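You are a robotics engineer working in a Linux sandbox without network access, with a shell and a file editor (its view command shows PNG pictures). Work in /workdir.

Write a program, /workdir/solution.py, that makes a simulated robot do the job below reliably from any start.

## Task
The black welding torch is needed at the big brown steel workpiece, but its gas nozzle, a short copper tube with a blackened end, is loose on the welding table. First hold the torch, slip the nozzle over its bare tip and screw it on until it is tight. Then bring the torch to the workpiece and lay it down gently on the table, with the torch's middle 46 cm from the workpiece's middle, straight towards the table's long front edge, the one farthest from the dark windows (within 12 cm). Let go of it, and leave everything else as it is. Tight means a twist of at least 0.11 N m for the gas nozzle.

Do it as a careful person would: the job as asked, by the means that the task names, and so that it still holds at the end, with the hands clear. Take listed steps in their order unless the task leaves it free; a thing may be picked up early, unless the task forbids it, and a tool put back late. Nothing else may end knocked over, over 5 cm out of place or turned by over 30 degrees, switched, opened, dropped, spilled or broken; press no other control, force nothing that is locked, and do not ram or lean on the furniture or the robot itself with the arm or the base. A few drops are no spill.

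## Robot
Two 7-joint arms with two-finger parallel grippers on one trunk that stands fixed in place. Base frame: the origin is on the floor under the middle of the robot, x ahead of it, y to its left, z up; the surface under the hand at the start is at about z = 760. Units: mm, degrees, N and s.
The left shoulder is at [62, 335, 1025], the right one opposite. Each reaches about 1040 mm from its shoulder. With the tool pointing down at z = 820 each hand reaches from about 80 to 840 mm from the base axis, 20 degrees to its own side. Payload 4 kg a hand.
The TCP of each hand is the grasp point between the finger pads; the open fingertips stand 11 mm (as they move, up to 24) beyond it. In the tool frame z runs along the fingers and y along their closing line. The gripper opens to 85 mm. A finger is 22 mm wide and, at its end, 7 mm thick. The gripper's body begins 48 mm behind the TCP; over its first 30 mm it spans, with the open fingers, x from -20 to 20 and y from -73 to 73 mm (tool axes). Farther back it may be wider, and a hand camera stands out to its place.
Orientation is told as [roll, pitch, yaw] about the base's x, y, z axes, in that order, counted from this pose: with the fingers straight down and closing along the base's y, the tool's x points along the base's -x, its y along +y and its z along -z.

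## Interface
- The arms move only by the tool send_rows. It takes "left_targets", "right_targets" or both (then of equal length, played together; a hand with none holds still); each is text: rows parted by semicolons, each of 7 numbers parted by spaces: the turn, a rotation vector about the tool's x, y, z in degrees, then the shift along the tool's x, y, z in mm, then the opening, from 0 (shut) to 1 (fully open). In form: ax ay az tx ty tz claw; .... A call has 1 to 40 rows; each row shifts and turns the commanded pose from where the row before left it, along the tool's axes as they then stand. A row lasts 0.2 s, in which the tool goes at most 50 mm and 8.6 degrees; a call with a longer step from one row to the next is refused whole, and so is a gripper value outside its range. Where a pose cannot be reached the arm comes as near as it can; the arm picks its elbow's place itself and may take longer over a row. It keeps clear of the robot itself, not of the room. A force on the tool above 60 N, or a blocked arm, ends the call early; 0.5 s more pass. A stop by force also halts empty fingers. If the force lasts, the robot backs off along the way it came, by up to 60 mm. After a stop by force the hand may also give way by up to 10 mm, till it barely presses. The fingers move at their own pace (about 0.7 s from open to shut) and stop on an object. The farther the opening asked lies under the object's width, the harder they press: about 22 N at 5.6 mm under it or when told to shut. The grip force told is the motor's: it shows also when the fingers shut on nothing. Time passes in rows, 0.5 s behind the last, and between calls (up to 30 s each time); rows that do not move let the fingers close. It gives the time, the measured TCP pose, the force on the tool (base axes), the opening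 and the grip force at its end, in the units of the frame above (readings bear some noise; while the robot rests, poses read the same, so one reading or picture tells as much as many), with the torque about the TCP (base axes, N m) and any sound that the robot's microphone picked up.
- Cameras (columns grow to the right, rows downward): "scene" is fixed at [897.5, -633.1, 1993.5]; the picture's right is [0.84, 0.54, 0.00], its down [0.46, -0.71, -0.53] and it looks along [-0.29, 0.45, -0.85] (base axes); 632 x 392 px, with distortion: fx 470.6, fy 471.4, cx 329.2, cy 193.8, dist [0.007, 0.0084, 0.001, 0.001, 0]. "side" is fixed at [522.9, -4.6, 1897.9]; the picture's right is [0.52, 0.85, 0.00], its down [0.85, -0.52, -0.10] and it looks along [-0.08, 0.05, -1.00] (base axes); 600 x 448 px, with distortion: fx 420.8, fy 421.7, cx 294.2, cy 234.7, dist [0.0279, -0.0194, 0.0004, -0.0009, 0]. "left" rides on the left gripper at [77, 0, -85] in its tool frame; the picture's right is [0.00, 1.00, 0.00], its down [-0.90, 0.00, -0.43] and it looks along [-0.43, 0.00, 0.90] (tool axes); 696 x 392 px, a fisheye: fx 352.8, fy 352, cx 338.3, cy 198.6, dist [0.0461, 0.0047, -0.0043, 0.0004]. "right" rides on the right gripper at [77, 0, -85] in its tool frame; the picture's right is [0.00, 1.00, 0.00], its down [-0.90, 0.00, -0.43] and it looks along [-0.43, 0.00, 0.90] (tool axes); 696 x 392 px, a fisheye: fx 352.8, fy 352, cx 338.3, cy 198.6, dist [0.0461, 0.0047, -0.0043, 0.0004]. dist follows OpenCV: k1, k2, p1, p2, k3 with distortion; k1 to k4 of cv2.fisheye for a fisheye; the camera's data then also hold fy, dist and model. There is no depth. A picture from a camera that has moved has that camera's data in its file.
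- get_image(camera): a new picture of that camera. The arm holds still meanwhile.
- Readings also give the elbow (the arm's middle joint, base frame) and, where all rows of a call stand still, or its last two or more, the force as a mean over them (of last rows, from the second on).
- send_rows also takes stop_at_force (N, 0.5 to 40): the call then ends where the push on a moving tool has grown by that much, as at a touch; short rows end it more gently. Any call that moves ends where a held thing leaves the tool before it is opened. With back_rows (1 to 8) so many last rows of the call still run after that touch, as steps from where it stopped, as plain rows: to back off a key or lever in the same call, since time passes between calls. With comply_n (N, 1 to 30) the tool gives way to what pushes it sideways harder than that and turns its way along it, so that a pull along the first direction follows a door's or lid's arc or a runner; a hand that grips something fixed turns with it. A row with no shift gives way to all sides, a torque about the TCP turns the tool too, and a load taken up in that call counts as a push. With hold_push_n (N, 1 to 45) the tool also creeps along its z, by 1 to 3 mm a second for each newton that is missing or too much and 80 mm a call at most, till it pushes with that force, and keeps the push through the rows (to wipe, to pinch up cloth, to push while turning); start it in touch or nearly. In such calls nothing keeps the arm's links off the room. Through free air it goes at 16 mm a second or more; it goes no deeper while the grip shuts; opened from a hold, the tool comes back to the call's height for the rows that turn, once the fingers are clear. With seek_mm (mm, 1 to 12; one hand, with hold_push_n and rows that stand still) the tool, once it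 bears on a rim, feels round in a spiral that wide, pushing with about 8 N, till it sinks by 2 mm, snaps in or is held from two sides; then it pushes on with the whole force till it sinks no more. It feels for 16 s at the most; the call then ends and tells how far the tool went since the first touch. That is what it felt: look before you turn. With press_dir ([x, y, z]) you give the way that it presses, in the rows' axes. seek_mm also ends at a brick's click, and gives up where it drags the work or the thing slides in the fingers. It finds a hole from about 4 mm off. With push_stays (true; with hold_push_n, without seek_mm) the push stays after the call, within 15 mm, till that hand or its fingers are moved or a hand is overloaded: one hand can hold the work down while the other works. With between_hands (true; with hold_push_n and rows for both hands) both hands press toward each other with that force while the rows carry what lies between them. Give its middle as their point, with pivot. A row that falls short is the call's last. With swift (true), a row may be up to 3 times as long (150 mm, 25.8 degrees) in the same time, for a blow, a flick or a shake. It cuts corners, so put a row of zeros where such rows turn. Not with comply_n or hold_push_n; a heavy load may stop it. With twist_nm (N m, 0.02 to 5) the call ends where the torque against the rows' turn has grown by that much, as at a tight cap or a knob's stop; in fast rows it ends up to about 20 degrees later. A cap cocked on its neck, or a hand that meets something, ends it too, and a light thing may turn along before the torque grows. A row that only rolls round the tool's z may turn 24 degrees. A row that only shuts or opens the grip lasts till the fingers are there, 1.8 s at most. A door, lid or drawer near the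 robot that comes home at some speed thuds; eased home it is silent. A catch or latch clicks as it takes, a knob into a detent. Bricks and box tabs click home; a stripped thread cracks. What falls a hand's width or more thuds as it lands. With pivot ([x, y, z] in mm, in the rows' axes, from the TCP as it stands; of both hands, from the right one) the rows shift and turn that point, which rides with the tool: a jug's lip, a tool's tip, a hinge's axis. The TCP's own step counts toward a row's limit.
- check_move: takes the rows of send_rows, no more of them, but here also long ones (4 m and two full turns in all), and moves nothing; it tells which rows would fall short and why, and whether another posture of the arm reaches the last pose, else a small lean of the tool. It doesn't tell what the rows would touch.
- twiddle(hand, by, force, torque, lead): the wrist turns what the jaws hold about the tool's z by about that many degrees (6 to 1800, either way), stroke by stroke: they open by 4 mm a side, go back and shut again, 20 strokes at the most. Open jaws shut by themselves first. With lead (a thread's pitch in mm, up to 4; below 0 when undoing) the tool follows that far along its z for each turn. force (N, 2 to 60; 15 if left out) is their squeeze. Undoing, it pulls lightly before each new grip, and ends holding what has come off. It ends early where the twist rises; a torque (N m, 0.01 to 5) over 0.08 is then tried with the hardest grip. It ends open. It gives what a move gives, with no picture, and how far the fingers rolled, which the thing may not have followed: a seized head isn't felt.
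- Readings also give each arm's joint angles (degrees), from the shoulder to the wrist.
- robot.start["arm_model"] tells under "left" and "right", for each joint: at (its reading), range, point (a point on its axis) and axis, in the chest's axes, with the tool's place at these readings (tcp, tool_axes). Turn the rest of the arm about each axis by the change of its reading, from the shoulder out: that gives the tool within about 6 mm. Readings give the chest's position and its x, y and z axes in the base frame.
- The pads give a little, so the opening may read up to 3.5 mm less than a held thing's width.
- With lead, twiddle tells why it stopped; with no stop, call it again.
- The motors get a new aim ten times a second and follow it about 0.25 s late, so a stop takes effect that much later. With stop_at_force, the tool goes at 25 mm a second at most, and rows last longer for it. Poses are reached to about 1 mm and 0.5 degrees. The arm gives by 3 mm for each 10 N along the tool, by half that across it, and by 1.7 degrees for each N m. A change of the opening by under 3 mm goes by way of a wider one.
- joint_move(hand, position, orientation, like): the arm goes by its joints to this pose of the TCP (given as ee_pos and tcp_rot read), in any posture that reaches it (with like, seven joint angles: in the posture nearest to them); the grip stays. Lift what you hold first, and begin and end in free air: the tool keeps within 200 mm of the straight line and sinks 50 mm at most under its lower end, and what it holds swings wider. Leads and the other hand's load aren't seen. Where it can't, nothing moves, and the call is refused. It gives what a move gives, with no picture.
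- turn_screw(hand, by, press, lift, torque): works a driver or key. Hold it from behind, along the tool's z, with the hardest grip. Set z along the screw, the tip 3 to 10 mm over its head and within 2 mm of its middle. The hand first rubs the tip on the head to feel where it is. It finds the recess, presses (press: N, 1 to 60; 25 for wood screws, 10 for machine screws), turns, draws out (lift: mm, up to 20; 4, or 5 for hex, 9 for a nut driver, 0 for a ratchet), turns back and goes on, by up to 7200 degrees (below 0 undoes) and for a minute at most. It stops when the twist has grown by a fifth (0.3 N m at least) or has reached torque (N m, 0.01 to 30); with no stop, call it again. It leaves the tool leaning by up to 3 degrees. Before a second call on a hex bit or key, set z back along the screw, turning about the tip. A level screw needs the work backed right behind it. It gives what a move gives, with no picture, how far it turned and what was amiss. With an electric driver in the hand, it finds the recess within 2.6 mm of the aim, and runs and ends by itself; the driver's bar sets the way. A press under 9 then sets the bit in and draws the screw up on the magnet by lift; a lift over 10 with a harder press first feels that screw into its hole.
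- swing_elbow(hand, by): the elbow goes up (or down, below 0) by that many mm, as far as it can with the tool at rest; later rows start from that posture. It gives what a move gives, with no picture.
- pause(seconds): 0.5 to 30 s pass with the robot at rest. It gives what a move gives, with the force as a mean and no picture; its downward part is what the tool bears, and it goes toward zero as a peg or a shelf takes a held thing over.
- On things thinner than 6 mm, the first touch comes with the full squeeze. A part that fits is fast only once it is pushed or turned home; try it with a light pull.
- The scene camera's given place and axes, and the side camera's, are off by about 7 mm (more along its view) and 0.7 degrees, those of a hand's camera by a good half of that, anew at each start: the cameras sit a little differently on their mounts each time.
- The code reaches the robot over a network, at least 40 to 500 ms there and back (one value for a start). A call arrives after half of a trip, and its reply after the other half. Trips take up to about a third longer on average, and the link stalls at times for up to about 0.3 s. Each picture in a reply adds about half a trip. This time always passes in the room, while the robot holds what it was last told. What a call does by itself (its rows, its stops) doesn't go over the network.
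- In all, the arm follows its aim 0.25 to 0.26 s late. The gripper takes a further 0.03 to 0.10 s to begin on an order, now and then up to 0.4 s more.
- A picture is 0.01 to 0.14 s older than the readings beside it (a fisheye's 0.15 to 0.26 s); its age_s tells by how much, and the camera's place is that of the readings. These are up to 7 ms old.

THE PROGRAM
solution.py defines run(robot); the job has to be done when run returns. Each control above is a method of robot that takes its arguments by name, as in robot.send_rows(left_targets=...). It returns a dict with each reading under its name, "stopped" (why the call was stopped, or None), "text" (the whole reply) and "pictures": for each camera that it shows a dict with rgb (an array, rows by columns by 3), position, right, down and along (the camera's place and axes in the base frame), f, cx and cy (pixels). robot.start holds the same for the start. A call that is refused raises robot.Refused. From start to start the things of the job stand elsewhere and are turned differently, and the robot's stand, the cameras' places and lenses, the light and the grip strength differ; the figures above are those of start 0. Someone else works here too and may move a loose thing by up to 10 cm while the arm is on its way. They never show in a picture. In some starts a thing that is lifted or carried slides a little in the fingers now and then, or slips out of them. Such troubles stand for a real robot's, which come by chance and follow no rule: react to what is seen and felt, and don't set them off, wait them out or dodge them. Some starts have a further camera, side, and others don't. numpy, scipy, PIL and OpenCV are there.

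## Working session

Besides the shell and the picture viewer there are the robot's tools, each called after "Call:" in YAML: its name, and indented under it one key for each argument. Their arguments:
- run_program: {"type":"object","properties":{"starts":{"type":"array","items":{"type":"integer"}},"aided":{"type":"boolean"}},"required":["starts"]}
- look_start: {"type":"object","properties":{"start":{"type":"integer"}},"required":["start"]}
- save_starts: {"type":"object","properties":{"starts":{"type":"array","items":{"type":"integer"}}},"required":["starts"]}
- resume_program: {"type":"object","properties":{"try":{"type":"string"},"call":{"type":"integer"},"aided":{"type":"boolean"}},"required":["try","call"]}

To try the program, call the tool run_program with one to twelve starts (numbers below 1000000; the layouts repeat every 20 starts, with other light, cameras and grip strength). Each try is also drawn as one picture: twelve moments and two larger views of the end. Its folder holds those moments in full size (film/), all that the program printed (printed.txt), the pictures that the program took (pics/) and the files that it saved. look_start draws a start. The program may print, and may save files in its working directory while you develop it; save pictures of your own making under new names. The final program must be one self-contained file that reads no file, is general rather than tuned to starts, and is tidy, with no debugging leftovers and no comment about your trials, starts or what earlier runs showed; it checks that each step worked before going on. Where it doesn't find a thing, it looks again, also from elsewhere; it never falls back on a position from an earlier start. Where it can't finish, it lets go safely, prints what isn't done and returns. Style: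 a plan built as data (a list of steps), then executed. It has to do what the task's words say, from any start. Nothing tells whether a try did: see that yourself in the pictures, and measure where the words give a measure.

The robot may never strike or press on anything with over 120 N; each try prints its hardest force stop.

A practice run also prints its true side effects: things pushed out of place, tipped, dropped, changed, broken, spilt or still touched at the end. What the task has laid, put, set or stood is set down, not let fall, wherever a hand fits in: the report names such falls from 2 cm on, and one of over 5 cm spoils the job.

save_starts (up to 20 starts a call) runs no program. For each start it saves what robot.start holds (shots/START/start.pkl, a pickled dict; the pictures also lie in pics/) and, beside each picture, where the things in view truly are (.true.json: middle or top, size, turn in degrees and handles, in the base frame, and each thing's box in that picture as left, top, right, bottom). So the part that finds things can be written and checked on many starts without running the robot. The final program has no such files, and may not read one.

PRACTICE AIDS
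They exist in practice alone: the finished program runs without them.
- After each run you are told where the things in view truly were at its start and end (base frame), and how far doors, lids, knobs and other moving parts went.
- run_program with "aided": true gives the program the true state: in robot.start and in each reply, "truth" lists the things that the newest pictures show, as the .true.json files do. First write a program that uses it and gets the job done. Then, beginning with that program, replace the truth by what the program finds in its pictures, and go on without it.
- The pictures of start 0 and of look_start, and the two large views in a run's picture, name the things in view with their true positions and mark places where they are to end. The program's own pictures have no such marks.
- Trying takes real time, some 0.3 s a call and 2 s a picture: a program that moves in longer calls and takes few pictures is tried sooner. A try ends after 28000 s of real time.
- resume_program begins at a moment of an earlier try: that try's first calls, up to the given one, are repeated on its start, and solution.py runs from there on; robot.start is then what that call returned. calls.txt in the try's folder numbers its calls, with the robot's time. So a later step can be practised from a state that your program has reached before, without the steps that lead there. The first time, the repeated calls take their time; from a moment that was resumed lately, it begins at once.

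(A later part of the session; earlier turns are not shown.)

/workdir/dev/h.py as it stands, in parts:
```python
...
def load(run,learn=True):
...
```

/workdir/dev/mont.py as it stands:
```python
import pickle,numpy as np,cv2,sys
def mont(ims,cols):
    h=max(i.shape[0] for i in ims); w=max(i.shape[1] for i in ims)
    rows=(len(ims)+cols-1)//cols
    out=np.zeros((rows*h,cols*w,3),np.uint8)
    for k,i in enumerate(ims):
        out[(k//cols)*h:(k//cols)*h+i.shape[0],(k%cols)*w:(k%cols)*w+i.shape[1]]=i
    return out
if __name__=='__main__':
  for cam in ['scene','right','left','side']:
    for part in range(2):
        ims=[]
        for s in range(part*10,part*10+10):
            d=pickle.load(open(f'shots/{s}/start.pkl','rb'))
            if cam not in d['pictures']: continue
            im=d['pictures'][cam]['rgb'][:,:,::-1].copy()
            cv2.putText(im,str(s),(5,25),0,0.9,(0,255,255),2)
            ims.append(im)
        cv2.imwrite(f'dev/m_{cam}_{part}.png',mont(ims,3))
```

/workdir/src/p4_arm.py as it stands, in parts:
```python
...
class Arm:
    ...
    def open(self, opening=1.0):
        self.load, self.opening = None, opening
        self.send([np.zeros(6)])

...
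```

View /workdir/dev/a.png

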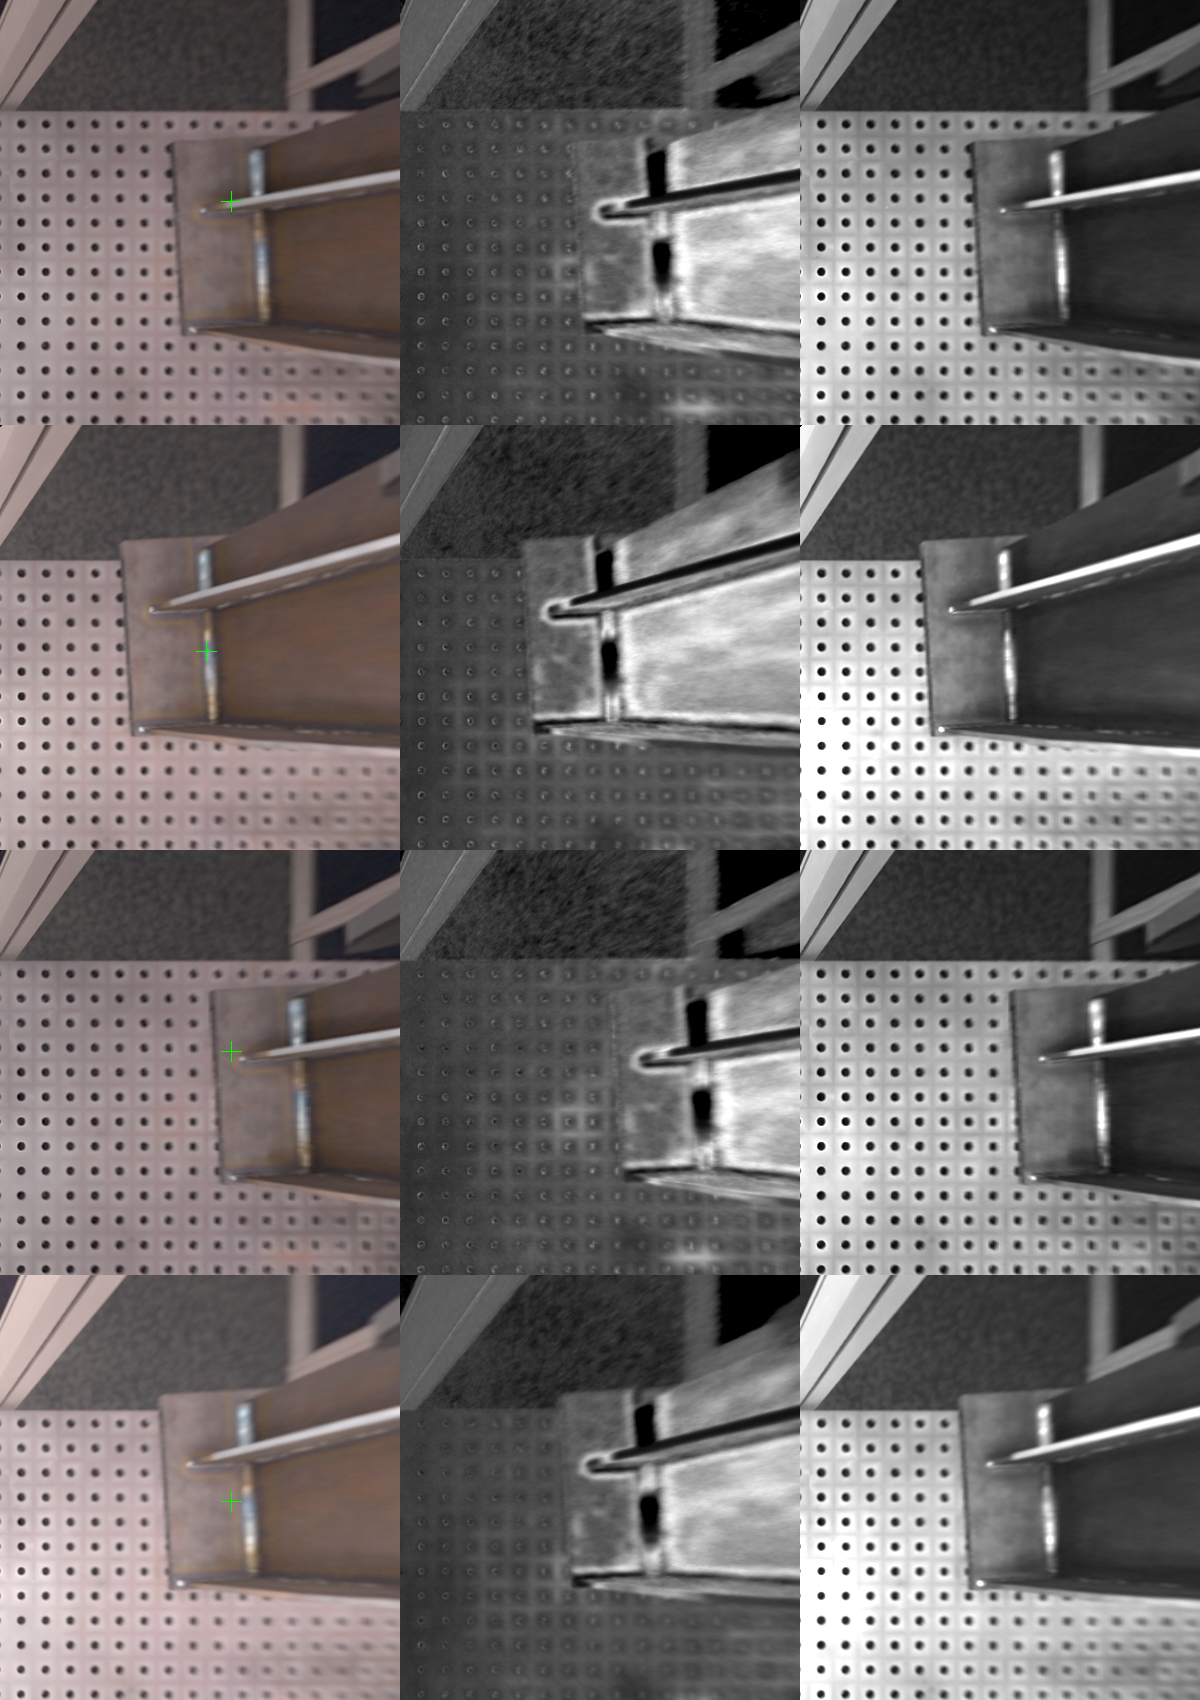

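View /workdir/runs/015_start1/film.png

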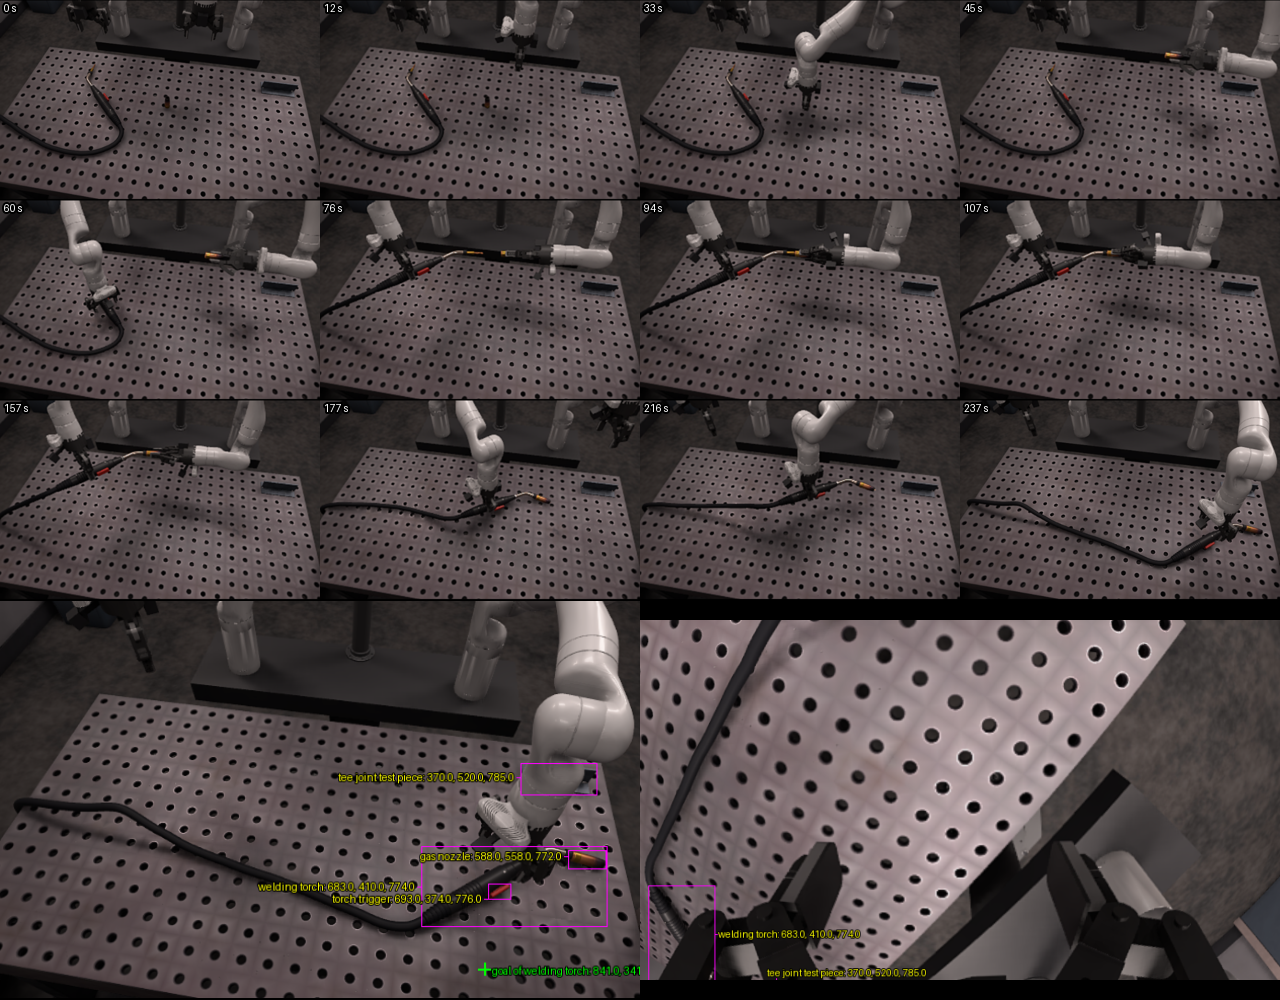

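```bash
cd /workdir && ls pics | head -50; grep -l goal -r shots pics runs/015_start1 --include=*.json --include=*.txt | head
```

```text
(no output)
```

Call:
look_start:
  start: 2

```text
clock: 0.0
left_ee_pos: [538.0, 76.2, 1030.3]
left_tcp_rot: [0.0, 0.0, 0.0]
left_ft_force: [-0.5, 0.8, 0.2]
left_ft_torque: [0.01, 0.02, 0.01]
left_grip_width: 85.5
left_finger_force: 0.0
left_joint angles: [14.2, 35.7, -27.3, 63.2, 15.6, 84.5, 141.5]
left_elbow: [297.6, 276.2, 1368.7]
right_ee_pos: [469.0, -274.9, 1046.9]
right_tcp_rot: [0.0, 0.0, -0.1]
right_ft_force: [-1.1, -0.6, 0.5]
right_ft_torque: [0.03, 0.05, -0.01]
right_grip_width: 85.2
right_finger_force: 0.0
right_joint angles: [-38.1, 32.5, -75.8, 87.6, 31.5, 84.5, 141.5]
right_elbow: [228.5, -474.1, 1383.2]
chest position: [-0.0, 0.1, 1024.9]
chest axes: [[1.0, -0.0002, 0.0], [0.0002, 1.0, 0.0], [0.0, 0.0, 1.0]]
pictures: runs/016_start2/pics/000_scene.png, runs/016_start2/pics/000_right.png, runs/016_start2/pics/000_left.png, runs/016_start2/pics/000_side.png
```

Call:
look_start:
  start: 3

```text
clock: 0.0
left_ee_pos: [446.2, 110.8, 1091.3]
left_tcp_rot: [0.0, 0.0, 0.0]
left_ft_force: [-0.5, -0.4, -0.2]
left_ft_torque: [0.03, -0.03, 0.0]
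left_grip_width: 85.2
left_finger_force: 0.0
left_joint angles: [12.1, 20.1, -26.0, 75.6, 8.7, 86.2, 142.8]
left_elbow: [198.2, 304.8, 1422.5]
right_ee_pos: [530.8, -333.9, 1007.7]
right_tcp_rot: [0.0, -0.1, 0.0]
right_ft_force: [1.2, 0.7, -0.2]
right_ft_torque: [0.0, 0.01, 0.02]
right_grip_width: 85.3
right_finger_force: 0.1
right_joint angles: [-37.1, 39.2, -67.4, 81.8, 36.1, 82.5, 149.9]
right_elbow: [263.4, -495.3, 1354.4]
chest position: [0.0, -0.0, 1024.7]
chest axes: [[1.0, -0.0002, 0.0], [0.0002, 1.0, 0.0], [0.0, 0.0, 1.0]]
pictures: runs/017_start3/pics/000_scene.png, runs/017_start3/pics/000_right.png, runs/017_start3/pics/000_left.png, runs/017_start3/pics/000_side.png
```

Call:
look_start:
  start: 4

```text
clock: 0.0
left_ee_pos: [451.3, 89.1, 1064.8]
left_tcp_rot: [0.0, 0.0, 0.0]
left_ft_force: [0.1, 0.6, 0.6]
left_ft_torque: [0.02, 0.01, 0.0]
left_grip_width: 85.1
left_finger_force: 0.0
left_joint angles: [17.3, 22.2, -21.7, 76.9, 8.1, 82.4, 141.4]
left_elbow: [214.9, 287.5, 1417.3]
right_ee_pos: [525.4, -342.7, 1017.6]
right_tcp_rot: [0.0, -0.1, 0.0]
right_ft_force: [-1.1, 0.5, 0.3]
right_ft_torque: [0.0, -0.01, 0.01]
right_grip_width: 85.0
right_finger_force: 0.1
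right_joint angles: [-39.3, 39.1, -69.9, 81.6, 36.6, 84.1, 150.2]
right_elbow: [255.4, -500.8, 1355.7]
chest position: [-0.0, -0.0, 1024.8]
chest axes: [[1.0, -0.0002, 0.0], [0.0002, 1.0, 0.0], [0.0, 0.0, 1.0]]
pictures: runs/018_start4/pics/000_scene.png, runs/018_start4/pics/000_right.png, runs/018_start4/pics/000_left.png, runs/018_start4/pics/000_side.png
```

Call:
look_start:
  start: 5

```text
clock: 0.0
left_ee_pos: [443.6, 120.7, 1078.6]
left_tcp_rot: [0.0, 0.0, 0.0]
left_ft_force: [0.1, 0.5, 1.1]
left_ft_torque: [0.03, -0.02, 0.01]
left_grip_width: 85.2
left_finger_force: 0.1
left_joint angles: [12.9, 18.9, -22.4, 79.2, 7.1, 83.3, 144.9]
left_elbow: [189.1, 305.7, 1422.0]
right_ee_pos: [496.0, -361.0, 1075.6]
right_tcp_rot: [0.0, -0.1, 0.0]
right_ft_force: [-0.2, 0.3, -0.4]
right_ft_torque: [-0.01, -0.02, -0.01]
right_grip_width: 85.4
right_finger_force: 0.0
right_joint angles: [39.1, 26.9, 69.5, 81.9, -25.1, 88.1, -151.0]
right_elbow: [219.3, -217.0, 1397.6]
chest position: [-0.0, 0.1, 1024.8]
chest axes: [[1.0, -0.0002, 0.0], [0.0002, 1.0, 0.0], [0.0, 0.0, 1.0]]
pictures: runs/019_start5/pics/000_scene.png, runs/019_start5/pics/000_right.png, runs/019_start5/pics/000_left.png, runs/019_start5/pics/000_side.png
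```

Call:
look_start:
  start: 6

```text
clock: 0.0
left_ee_pos: [434.4, 151.2, 1088.0]
left_tcp_rot: [0.0, 0.0, 0.0]
left_ft_force: [-0.6, 0.5, 1.1]
left_ft_torque: [0.01, 0.02, -0.02]
left_grip_width: 85.3
left_finger_force: 0.0
left_joint angles: [3.7, 16.5, -29.9, 81.6, 8.2, 84.0, 146.6]
left_elbow: [177.3, 331.1, 1431.5]
right_ee_pos: [470.8, -271.8, 1034.8]
right_tcp_rot: [0.0, 0.0, -0.1]
right_ft_force: [0.1, -0.2, -0.4]
right_ft_torque: [0.01, 0.03, -0.01]
right_grip_width: 85.1
right_finger_force: 0.0
right_joint angles: [-37.1, 32.5, -73.8, 88.9, 31.4, 82.3, 141.4]
right_elbow: [230.0, -474.3, 1383.4]
chest position: [0.1, -0.0, 1024.6]
chest axes: [[1.0, -0.0002, 0.0], [0.0002, 1.0, 0.0], [0.0, 0.0, 1.0]]
pictures: runs/020_start6/pics/000_scene.png, runs/020_start6/pics/000_right.png, runs/020_start6/pics/000_left.png, runs/020_start6/pics/000_side.png
```

Call:
look_start:
  start: 7

```text
clock: 0.0
left_ee_pos: [446.4, 110.5, 1097.8]
left_tcp_rot: [0.0, 0.0, 0.0]
left_ft_force: [0.1, 0.1, 0.5]
left_ft_torque: [-0.01, -0.04, -0.03]
left_grip_width: 85.3
left_finger_force: 0.2
left_joint angles: [12.6, 20.0, -25.4, 74.5, 8.5, 87.3, 143.0]
left_elbow: [199.3, 304.8, 1422.0]
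right_ee_pos: [480.4, -254.0, 1083.6]
right_tcp_rot: [0.0, -0.1, 0.0]
right_ft_force: [-1.2, -0.9, -0.1]
right_ft_torque: [-0.01, 0.0, 0.03]
right_grip_width: 85.4
right_finger_force: 0.0
right_joint angles: [-31.6, 30.5, -71.2, 79.3, 28.7, 89.9, 143.1]
right_elbow: [231.0, -447.5, 1388.1]
chest position: [0.1, -0.1, 1024.8]
chest axes: [[1.0, -0.0002, 0.0], [0.0002, 1.0, 0.0], [0.0, 0.0, 1.0]]
pictures: runs/021_start7/pics/000_scene.png, runs/021_start7/pics/000_right.png, runs/021_start7/pics/000_left.png, runs/021_start7/pics/000_side.png
```

Call:
look_start:
  start: 8

```text
clock: 0.0
left_ee_pos: [530.7, 115.9, 1028.6]
left_tcp_rot: [0.0, 0.0, 0.0]
left_ft_force: [1.1, 0.1, 0.6]
left_ft_torque: [-0.01, 0.02, -0.01]
left_grip_width: 85.3
left_finger_force: 0.1
left_joint angles: [5.6, 33.6, -34.8, 69.3, 18.6, 82.5, 141.8]
left_elbow: [287.4, 314.3, 1375.6]
right_ee_pos: [474.1, -410.4, 1013.0]
right_tcp_rot: [0.1, 0.0, 0.0]
right_ft_force: [0.2, -1.0, 0.4]
right_ft_torque: [0.05, 0.02, 0.01]
right_grip_width: 84.9
right_finger_force: 0.1
right_joint angles: [24.9, 21.7, 51.1, 93.3, -17.6, 73.5, -150.8]
right_elbow: [209.4, -266.8, 1411.1]
chest position: [-0.2, -0.0, 1024.8]
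chest axes: [[1.0, -0.0002, 0.0], [0.0002, 1.0, 0.0], [0.0, 0.0, 1.0]]
pictures: runs/022_start8/pics/000_scene.png, runs/022_start8/pics/000_right.png, runs/022_start8/pics/000_left.png, runs/022_start8/pics/000_side.png
```

Call:
look_start:
  start: 9

```text
clock: 0.0
left_ee_pos: [373.1, 47.3, 1050.3]
left_tcp_rot: [-0.1, 0.0, 0.0]
left_ft_force: [-0.9, 0.6, -0.3]
left_ft_torque: [-0.02, -0.04, -0.02]
left_grip_width: 85.3
left_finger_force: 0.1
left_joint angles: [23.5, 17.8, -25.3, 86.3, 7.6, 77.6, 130.7]
left_elbow: [174.6, 285.5, 1425.2]
right_ee_pos: [453.6, -299.5, 1108.2]
right_tcp_rot: [0.0, -0.1, 0.0]
right_ft_force: [-0.4, -0.6, -0.1]
right_ft_torque: [0.0, -0.02, 0.0]
right_grip_width: 85.3
right_finger_force: 0.1
right_joint angles: [-44.0, 27.5, -78.2, 81.0, 27.0, 92.5, 148.5]
right_elbow: [189.4, -468.7, 1401.1]
chest position: [-0.1, -0.0, 1024.9]
chest axes: [[1.0, -0.0002, 0.0], [0.0002, 1.0, 0.0], [0.0, 0.0, 1.0]]
pictures: runs/023_start9/pics/000_scene.png, runs/023_start9/pics/000_right.png, runs/023_start9/pics/000_left.png, runs/023_start9/pics/000_side.png
```

Call:
look_start:
  start: 10

```text
clock: 0.0
left_ee_pos: [446.1, 111.0, 1073.8]
left_tcp_rot: [0.0, 0.0, 0.0]
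left_ft_force: [-0.3, -0.6, 0.1]
left_ft_torque: [-0.02, 0.01, 0.01]
left_grip_width: 85.3
left_finger_force: 0.1
left_joint angles: [12.9, 20.2, -24.4, 78.5, 8.3, 83.0, 143.1]
left_elbow: [200.8, 302.8, 1422.2]
right_ee_pos: [496.5, -221.4, 1053.1]
right_tcp_rot: [0.0, -0.1, -0.1]
right_ft_force: [-0.3, -0.4, 0.2]
right_ft_torque: [0.0, 0.01, -0.01]
right_grip_width: 84.9
right_finger_force: 0.0
right_joint angles: [-23.1, 31.8, -63.4, 79.8, 28.3, 85.2, 141.0]
right_elbow: [257.7, -425.1, 1386.6]
chest position: [0.1, -0.1, 1024.9]
chest axes: [[1.0, -0.0002, 0.0], [0.0002, 1.0, 0.0], [0.0, 0.0, 1.0]]
pictures: runs/024_start10/pics/000_scene.png, runs/024_start10/pics/000_right.png, runs/024_start10/pics/000_left.png, runs/024_start10/pics/000_side.png
```

Call:
look_start:
  start: 11

```text
clock: 0.0
left_ee_pos: [531.7, 112.2, 1012.4]
left_tcp_rot: [0.0, 0.0, 0.0]
left_ft_force: [0.3, -0.6, 0.4]
left_ft_torque: [0.02, -0.03, 0.02]
left_grip_width: 85.2
left_finger_force: 0.0
left_joint angles: [7.0, 34.0, -32.3, 71.0, 17.7, 79.8, 142.1]
left_elbow: [290.3, 306.9, 1373.8]
right_ee_pos: [445.2, -311.9, 1090.0]
right_tcp_rot: [0.0, 0.0, 0.0]
right_ft_force: [-0.6, -0.2, -0.9]
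right_ft_torque: [-0.02, 0.0, -0.01]
right_grip_width: 85.1
right_finger_force: 0.0
right_joint angles: [-48.8, 31.1, -85.5, 85.6, 31.0, 91.4, 145.0]
right_elbow: [190.0, -494.0, 1389.7]
chest position: [0.0, -0.0, 1024.9]
chest axes: [[1.0, -0.0002, 0.0], [0.0002, 1.0, 0.0], [0.0, 0.0, 1.0]]
pictures: runs/025_start11/pics/000_scene.png, runs/025_start11/pics/000_right.png, runs/025_start11/pics/000_left.png, runs/025_start11/pics/000_side.png
```

Call:
look_start:
  start: 12

```text
clock: 0.0
left_ee_pos: [444.1, 119.4, 1071.0]
left_tcp_rot: [0.0, 0.0, 0.0]
left_ft_force: [-0.4, -0.3, -0.6]
left_ft_torque: [0.02, -0.01, 0.02]
left_grip_width: 85.2
left_finger_force: 0.0
left_joint angles: [7.4, 20.4, -31.1, 79.9, 10.5, 82.5, 141.7]
left_elbow: [203.5, 319.9, 1418.7]
right_ee_pos: [458.0, -292.9, 1061.2]
right_tcp_rot: [0.0, 0.0, -0.1]
right_ft_force: [0.3, -0.1, 0.4]
right_ft_torque: [-0.01, 0.0, 0.0]
right_grip_width: 85.3
right_finger_force: 0.1
right_joint angles: [-43.8, 34.5, -84.1, 87.7, 34.3, 88.5, 139.9]
right_elbow: [222.1, -500.9, 1375.7]
chest position: [0.1, 0.1, 1024.8]
chest axes: [[1.0, -0.0002, 0.0], [0.0002, 1.0, 0.0], [0.0, 0.0, 1.0]]
pictures: runs/026_start12/pics/000_scene.png, runs/026_start12/pics/000_right.png, runs/026_start12/pics/000_left.png, runs/026_start12/pics/000_side.png
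```

Call:
look_start:
  start: 13

```text
clock: 0.0
left_ee_pos: [522.4, 149.6, 1020.9]
left_tcp_rot: [0.0, 0.0, 0.0]
left_ft_force: [-0.5, -1.0, 0.2]
left_ft_torque: [0.02, -0.04, 0.02]
left_grip_width: 84.9
left_finger_force: 0.1
left_joint angles: [-0.8, 31.7, -38.3, 75.1, 19.4, 79.6, 143.3]
left_elbow: [278.7, 339.9, 1384.3]
right_ee_pos: [474.4, -392.4, 1108.8]
right_tcp_rot: [0.0, -0.1, 0.0]
right_ft_force: [0.5, -1.1, 0.7]
right_ft_torque: [-0.04, -0.01, 0.0]
right_grip_width: 85.1
right_finger_force: 0.0
right_joint angles: [38.1, 24.2, 73.5, 79.8, -23.2, 92.6, -147.3]
right_elbow: [205.6, -227.7, 1403.9]
chest position: [0.0, -0.1, 1024.9]
chest axes: [[1.0, -0.0002, 0.0], [0.0002, 1.0, 0.0], [0.0, 0.0, 1.0]]
pictures: runs/027_start13/pics/000_scene.png, runs/027_start13/pics/000_right.png, runs/027_start13/pics/000_left.png, runs/027_start13/pics/000_side.png
```

Call:
look_start:
  start: 14

```text
clock: 0.0
left_ee_pos: [444.5, 118.2, 1084.4]
left_tcp_rot: [0.0, 0.0, 0.0]
left_ft_force: [0.1, 0.5, 0.4]
left_ft_torque: [0.01, 0.02, -0.02]
left_grip_width: 85.2
left_finger_force: 0.1
left_joint angles: [6.3, 20.7, -33.4, 77.6, 11.3, 85.0, 141.0]
left_elbow: [206.5, 318.3, 1421.4]
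right_ee_pos: [473.5, -267.1, 1085.5]
right_tcp_rot: [0.0, 0.0, -0.1]
right_ft_force: [-0.2, 0.3, -0.5]
right_ft_torque: [0.03, 0.01, 0.02]
right_grip_width: 85.0
right_finger_force: 0.1
right_joint angles: [-36.5, 34.0, -80.6, 80.6, 33.5, 92.5, 139.4]
right_elbow: [237.1, -473.0, 1377.9]
chest position: [-0.2, -0.1, 1024.9]
chest axes: [[1.0, -0.0002, 0.0], [0.0002, 1.0, 0.0], [0.0, 0.0, 1.0]]
pictures: runs/028_start14/pics/000_scene.png, runs/028_start14/pics/000_right.png, runs/028_start14/pics/000_left.png, runs/028_start14/pics/000_side.png
```

Call:
look_start:
  start: 15

```text
clock: 0.0
left_ee_pos: [453.4, 76.3, 1058.5]
left_tcp_rot: [0.0, 0.0, 0.0]
left_ft_force: [0.5, 0.2, 0.1]
left_ft_torque: [0.04, 0.0, 0.03]
left_grip_width: 85.0
left_finger_force: 0.1
left_joint angles: [20.5, 23.3, -18.9, 76.2, 7.4, 81.7, 141.0]
left_elbow: [215.1, 276.3, 1411.5]
right_ee_pos: [534.0, -417.5, 1042.8]
right_tcp_rot: [0.0, -0.1, 0.0]
right_ft_force: [0.5, -0.2, 0.1]
right_ft_torque: [0.02, 0.01, -0.02]
right_grip_width: 85.4
right_finger_force: 0.2
right_joint angles: [22.0, 30.6, 55.9, 77.5, -25.1, 84.6, -147.7]
right_elbow: [262.5, -256.9, 1382.5]
chest position: [0.0, 0.1, 1024.8]
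chest axes: [[1.0, -0.0002, 0.0], [0.0002, 1.0, 0.0], [0.0, 0.0, 1.0]]
pictures: runs/029_start15/pics/000_scene.png, runs/029_start15/pics/000_right.png, runs/029_start15/pics/000_left.png, runs/029_start15/pics/000_side.png
```

Call:
look_start:
  start: 16

```text
clock: 0.0
left_ee_pos: [454.8, 68.2, 1052.0]
left_tcp_rot: [0.0, 0.0, 0.0]
left_ft_force: [0.2, -0.2, 0.2]
left_ft_torque: [-0.01, 0.0, 0.03]
left_grip_width: 85.3
left_finger_force: 0.1
left_joint angles: [21.1, 24.3, -19.4, 76.0, 7.9, 81.1, 139.9]
left_elbow: [223.0, 276.3, 1409.8]
right_ee_pos: [457.5, -293.7, 1072.8]
right_tcp_rot: [0.0, 0.0, -0.1]
right_ft_force: [0.6, -0.2, -0.2]
right_ft_torque: [0.01, -0.03, -0.01]
right_grip_width: 85.5
right_finger_force: 0.1
right_joint angles: [-43.8, 32.9, -82.9, 86.0, 32.6, 89.5, 141.8]
right_elbow: [212.9, -493.6, 1380.1]
chest position: [0.2, 0.1, 1024.9]
chest axes: [[1.0, -0.0002, 0.0], [0.0002, 1.0, 0.0], [0.0, 0.0, 1.0]]
pictures: runs/030_start16/pics/000_scene.png, runs/030_start16/pics/000_right.png, runs/030_start16/pics/000_left.png, runs/030_start16/pics/000_side.png
```

Call:
look_start:
  start: 17

```text
clock: 0.0
left_ee_pos: [453.6, 76.9, 1044.2]
left_tcp_rot: [0.0, 0.0, 0.0]
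left_ft_force: [0.2, 0.1, 0.1]
left_ft_torque: [0.0, -0.03, -0.01]
left_grip_width: 85.2
left_finger_force: 0.0
left_joint angles: [20.5, 23.6, -18.7, 78.3, 7.5, 79.3, 140.9]
left_elbow: [218.7, 276.8, 1410.5]
right_ee_pos: [471.2, -271.2, 1035.7]
right_tcp_rot: [0.0, 0.0, -0.1]
right_ft_force: [-0.3, 0.0, 0.2]
right_ft_torque: [-0.01, -0.01, 0.01]
right_grip_width: 85.1
right_finger_force: 0.0
right_joint angles: [-36.9, 32.5, -73.8, 88.7, 31.4, 82.5, 141.3]
right_elbow: [230.4, -469.1, 1381.7]
chest position: [-0.2, 0.0, 1024.8]
chest axes: [[1.0, -0.0002, 0.0], [0.0002, 1.0, 0.0], [0.0, 0.0, 1.0]]
pictures: runs/031_start17/pics/000_scene.png, runs/031_start17/pics/000_right.png, runs/031_start17/pics/000_left.png, runs/031_start17/pics/000_side.png
```

Call:
look_start:
  start: 18

```text
clock: 0.0
left_ee_pos: [511.6, 182.8, 1034.7]
left_tcp_rot: [0.0, 0.0, 0.0]
left_ft_force: [-0.5, -0.3, -0.7]
left_ft_torque: [-0.01, 0.01, 0.0]
left_grip_width: 85.3
left_finger_force: 0.1
left_joint angles: [-10.3, 30.8, -48.1, 77.5, 22.7, 81.4, 143.0]
left_elbow: [266.9, 376.0, 1388.8]
right_ee_pos: [472.9, -267.9, 1049.2]
right_tcp_rot: [0.0, 0.0, -0.1]
right_ft_force: [1.4, 0.8, -1.7]
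right_ft_torque: [0.02, 0.02, 0.01]
right_grip_width: 85.3
right_finger_force: 0.1
right_joint angles: [-36.4, 32.8, -75.3, 86.3, 31.8, 85.2, 140.8]
right_elbow: [234.5, -470.9, 1381.7]
chest position: [0.0, 0.0, 1024.9]
chest axes: [[1.0, -0.0002, 0.0], [0.0002, 1.0, 0.0], [0.0, 0.0, 1.0]]
pictures: runs/032_start18/pics/000_scene.png, runs/032_start18/pics/000_right.png, runs/032_start18/pics/000_left.png, runs/032_start18/pics/000_side.png
```

Call:
look_start:
  start: 19

```text
clock: 0.0
left_ee_pos: [540.6, 55.7, 1111.8]
left_tcp_rot: [0.0, 0.0, 0.0]
left_ft_force: [0.1, 0.4, -0.2]
left_ft_torque: [0.01, -0.02, -0.02]
left_grip_width: 85.2
left_finger_force: 0.1
left_joint angles: [23.3, 36.4, -16.2, 44.4, 9.7, 100.2, 145.3]
left_elbow: [291.8, 238.0, 1361.6]
right_ee_pos: [515.2, -422.3, 1023.1]
right_tcp_rot: [0.0, -0.1, 0.0]
right_ft_force: [0.4, 0.4, 0.2]
right_ft_torque: [-0.02, -0.02, 0.01]
right_grip_width: 85.2
right_finger_force: 0.1
right_joint angles: [24.6, 29.9, 59.1, 84.0, -25.8, 80.5, -144.7]
right_elbow: [260.4, -247.2, 1388.4]
chest position: [-0.0, -0.1, 1024.7]
chest axes: [[1.0, -0.0002, 0.0], [0.0002, 1.0, 0.0], [0.0, 0.0, 1.0]]
pictures: runs/033_start19/pics/000_scene.png, runs/033_start19/pics/000_right.png, runs/033_start19/pics/000_left.png, runs/033_start19/pics/000_side.png
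```

```bash
cd /workdir && cat > dev/w3.py <<'E'
import glob,cv2,re,sys,numpy as np
from mont import mont
F=sorted(glob.glob('/workdir/runs/0[123]*_start*/pics/000_scene.png'))
F=[f for f in F if 16<=int(f.split('/')[3][:3])<=33]
ims=[]
for f in F:
    im=cv2.imread(f); s=f.split('/')[3].split('start')[1]
    im=im[40:300,170:].copy(); cv2.putText(im,s,(5,25),0,0.9,(0,255,255),2); ims.append(im)
cv2.imwrite('/workdir/dev/a.png',mont(ims,3))
E
cd dev; python3 w3.py
```

```text
(no output)
```

View /workdir/dev/a.png

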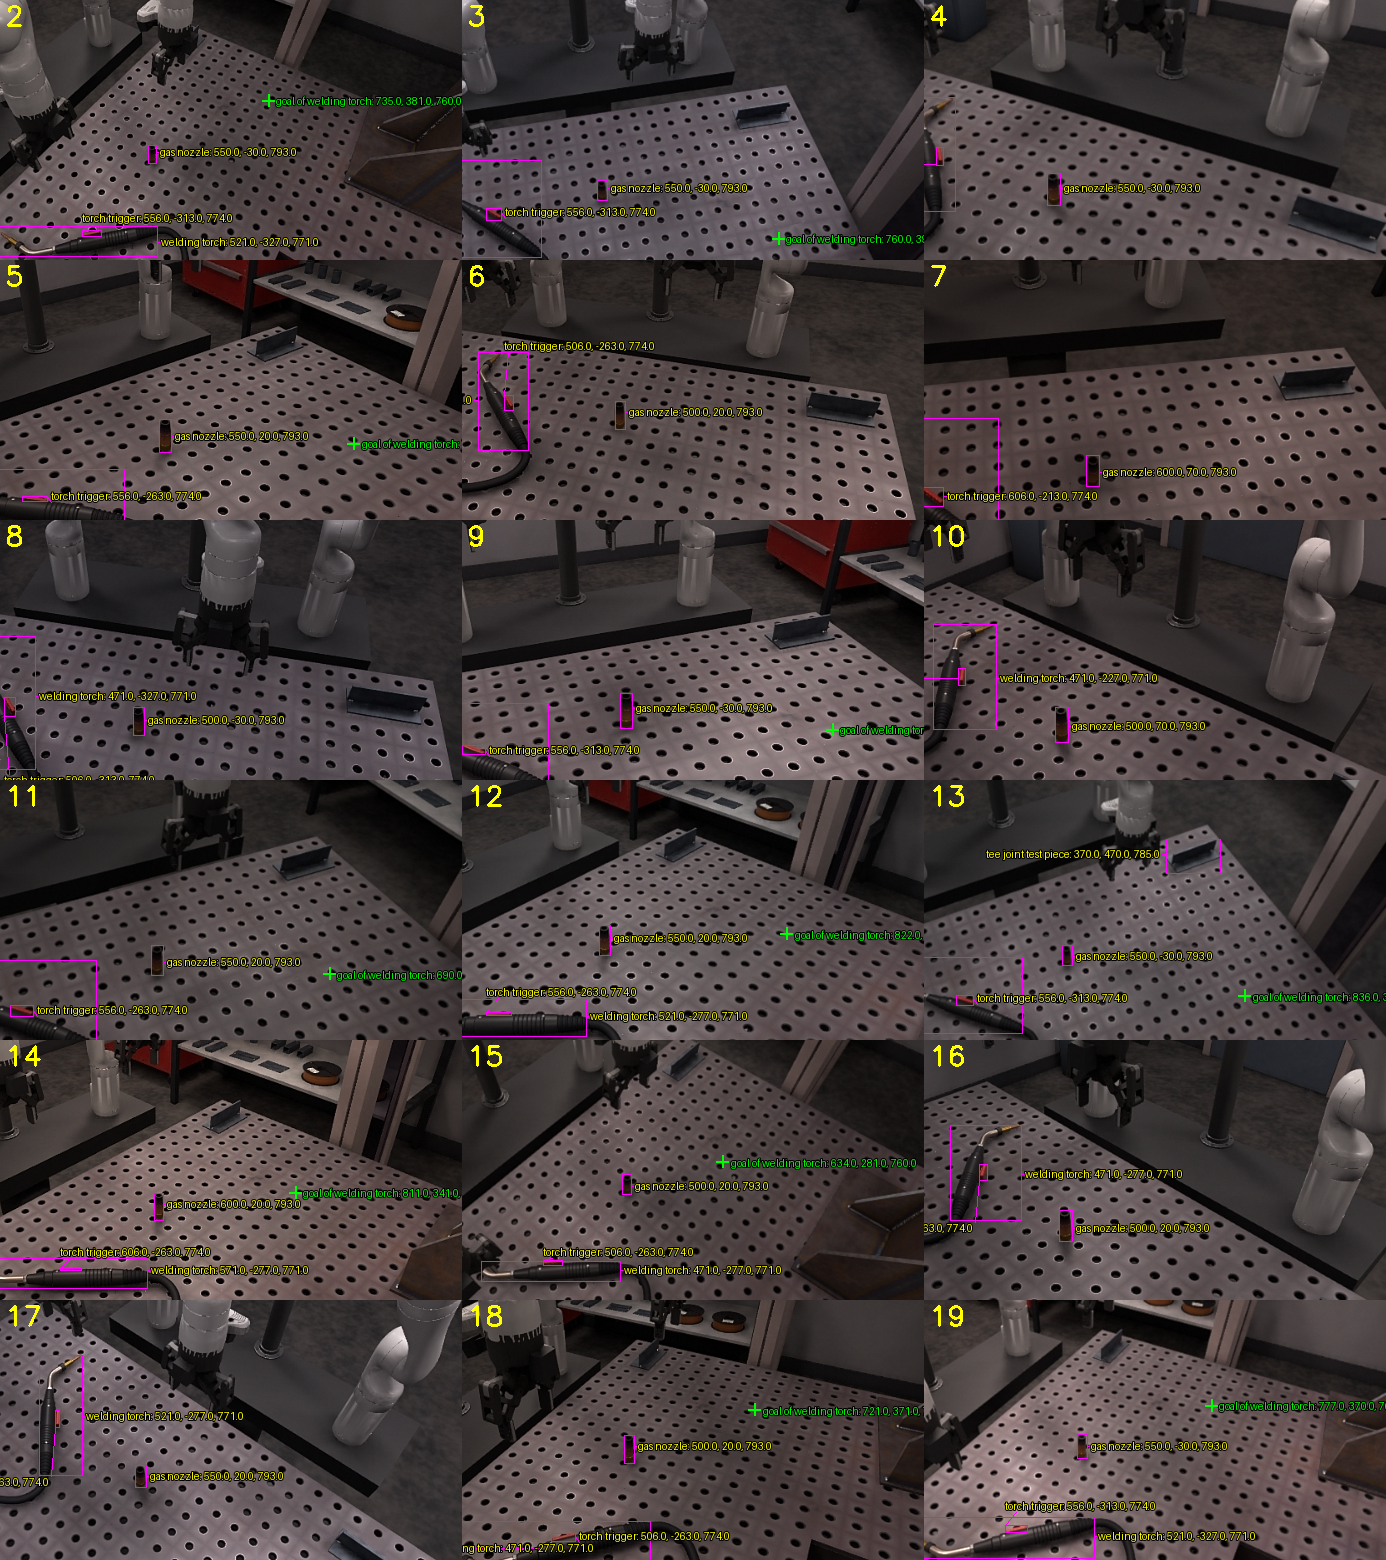

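```bash
cd /workdir && cat dev/arm.py; python3 - <<'E'
import pickle
d=pickle.load(open('/workdir/shots/0/start.pkl','rb'))
for h in('left','right'):
    m=d['arm_model'][h]
    print(h,[j['range'] for j in m['joints']] if 'joints' in m else m)
E
cat > dev/w3.py <<'E'
import glob,cv2,re,sys,numpy as np
from mont import mont
ims=[]
for s in (3,4,5,6,7,8,9,10,11,12,13,16,17):
    d=glob.glob(f'/workdir/runs/0{s+14}_start{s}/pics')[0]
    best=None
    for f in glob.glob(d+'/000_*.png'):
        im=cv2.imread(f); g=(im[...,1]>200)&(im[...,0]<90)&(im[...,2]<90)
        if best is None or g.sum()>best[0]: best=(g.sum(),im,g)
    n,im,g=best
    if n<20: print(s,'none'); continue
    ys,xs=np.nonzero(g); c=im[max(ys.min()-5,0):ys.max()+6,max(xs.min()-5,0):xs.max()+6]
    c=cv2.resize(c,None,fx=2,fy=2); c=cv2.copyMakeBorder(c,0,0,50,0,0); cv2.putText(c,str(s),(5,25),0,0.9,(0,255,255),2); ims.append(c)
cv2.imwrite('/workdir/dev/a.png',mont(ims,2))
E
cd dev; python3 w3.py
```

```text
import pickle,numpy as np
from scipy.spatial.transform import Rotation as Rot
from scipy.optimize import least_squares
np.set_printoptions(precision=1,suppress=True,linewidth=160)
st=pickle.load(open('/workdir/shots/0/start.pkl','rb')); C=np.array(st['chest position'])
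R0=np.diag([-1.,1.,-1.])
def rpy(r,p,y): return Rot.from_euler('xyz',[r,p,y],degrees=True).as_matrix()@R0
def unit(v): v=np.asarray(v,float); return v/np.linalg.norm(v)
def rot(axis,deg): return Rot.from_rotvec(unit(axis)*np.radians(deg)).as_matrix()
def frame(z,x):
    z=unit(z); x=unit(np.asarray(x,float)-z*np.dot(x,z)); return np.column_stack([x,np.cross(z,x),z])
def fk(h,q):
    m=st['arm_model'][h]; R=np.eye(3); t=np.zeros(3); pts=[]
    for a,p,q0,qi in zip(m['axis'],m['point'],m['at'],q):
        p=np.array(p); pts.append(R@p+t+C); Q=rot(a,qi-q0); t=R@(p-Q@p)+t; R=R@Q
    return R@m['tcp']+t+C,R@np.array(m['tool_axes']).T,pts
def ik(h,p,R,q0,ez=None):
    rg=np.array(st['arm_model'][h]['range'])
    def res(q):
        a,A,pts=fk(h,q); r=[*(a-p),*(np.degrees(Rot.from_matrix(A@R.T).as_rotvec())*5),*((q-q0)*0.01)]
        if ez is not None: r.append((pts[3][2]-ez)*0.05)
        return r
    r=least_squares(res,np.clip(q0,rg[:,0]+1,rg[:,1]-1),bounds=(rg[:,0],rg[:,1])); return r.x,np.linalg.norm(r.fun[:6]),fk(h,r.x)[2][3]
if __name__=='__main__':
    q0=np.array(st['arm_model']['left']['at'])
    print(fk('left',[-34.0,108.4,-95.8,111.6,63.6,21.3,168.8]))
    for z in (950,1020):
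      for back in (0,170):
        t=unit([0,1,0.09]); L=frame(-t,[0,0,1])
        for ez in (1000,1150,1300,1400):
            print(z,back,ez,*ik('left',np.array([470,-36,z])+t*back,L,np.array([-30,60,-50,110,0,50,50.]),ez))
    for s in range(20):
        d=pickle.load(open(f'/workdir/shots/{s}/start.pkl','rb')); print(s,d['left_ee_pos'],d['left_joint angles'],d['right_ee_pos'],d['right_joint angles'],d['left_tcp_rot'],d['chest position'])
left {'at': [19.77, 34.9, -19.95, 49.07, 11.35, 97.52, 145.16], 'range': [[-175.0, 175.0], [-126.0, 126.0], [-175.0, 175.0], [2.0, 145.0], [-175.0, 175.0], [-117.0, 117.0], [-175.0, 175.0]], 'point': [[60.0, 330.0, -128.4], [61.8, 335.1, 0.0], [177.3, 300.3, 172.5], [286.8, 254.6, 346.3], [452.7, 131.5, 374.9], [538.8, 71.3, 388.7], [538.7, 71.2, 221.3]], 'axis': [[0.0, 0.0, -1.0], [0.3383, 0.941, 0.0], [0.5385, -0.1936, 0.8201], [0.5813, 0.7899, -0.1952], [0.8137, -0.5664, 0.131], [0.5713, 0.8207, 0.0], [0.0001, -0.0001, -1.0]], 'slides': [False, False, False, False, False, False, False], 'tcp': [538.7, 71.2, 79.2], 'tool_axes': [[-1.0, 0.0001, -0.0001], [0.0001, 1.0, -0.0001], [0.0001, -0.0001, -1.0]]}
right {'at': [-40.48, 39.08, -83.59, 91.79, 39.02, 84.51, 134.28], 'range': [[-175.0, 175.0], [-126.0, 126.0], [-175.0, 175.0], [2.0, 145.0], [-175.0, 175.0], [-117.0, 117.0], [-175.0, 175.0]], 'point': [[60.0, -330.0, -128.4], [56.5, -334.1, 0.0], [153.3, -425.0, 163.3], [250.9, -507.4, 330.6], [392.6, -355.2, 314.9], [466.2, -279.7, 304.9], [466.2, -279.5, 137.4]], 'axis': [[0.0, 0.0, 1.0], [0.6491, 0.7607, 0.0], [-0.4795, 0.4092, -0.7763], [-0.5143, 0.5858, 0.6264], [-0.6957, -0.712, 0.0946], [-0.7153, 0.6989, -0.0004], [-0.0009, -0.0004, 1.0]], 'slides': [False, False, False, False, False, False, False], 'tcp': [466.3, -279.4, -4.6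], 'tool_axes': [[-1.0, 0.001, -0.0009], [0.001, 1.0, 0.0004], [0.0009, 0.0004, -1.0]]}
```

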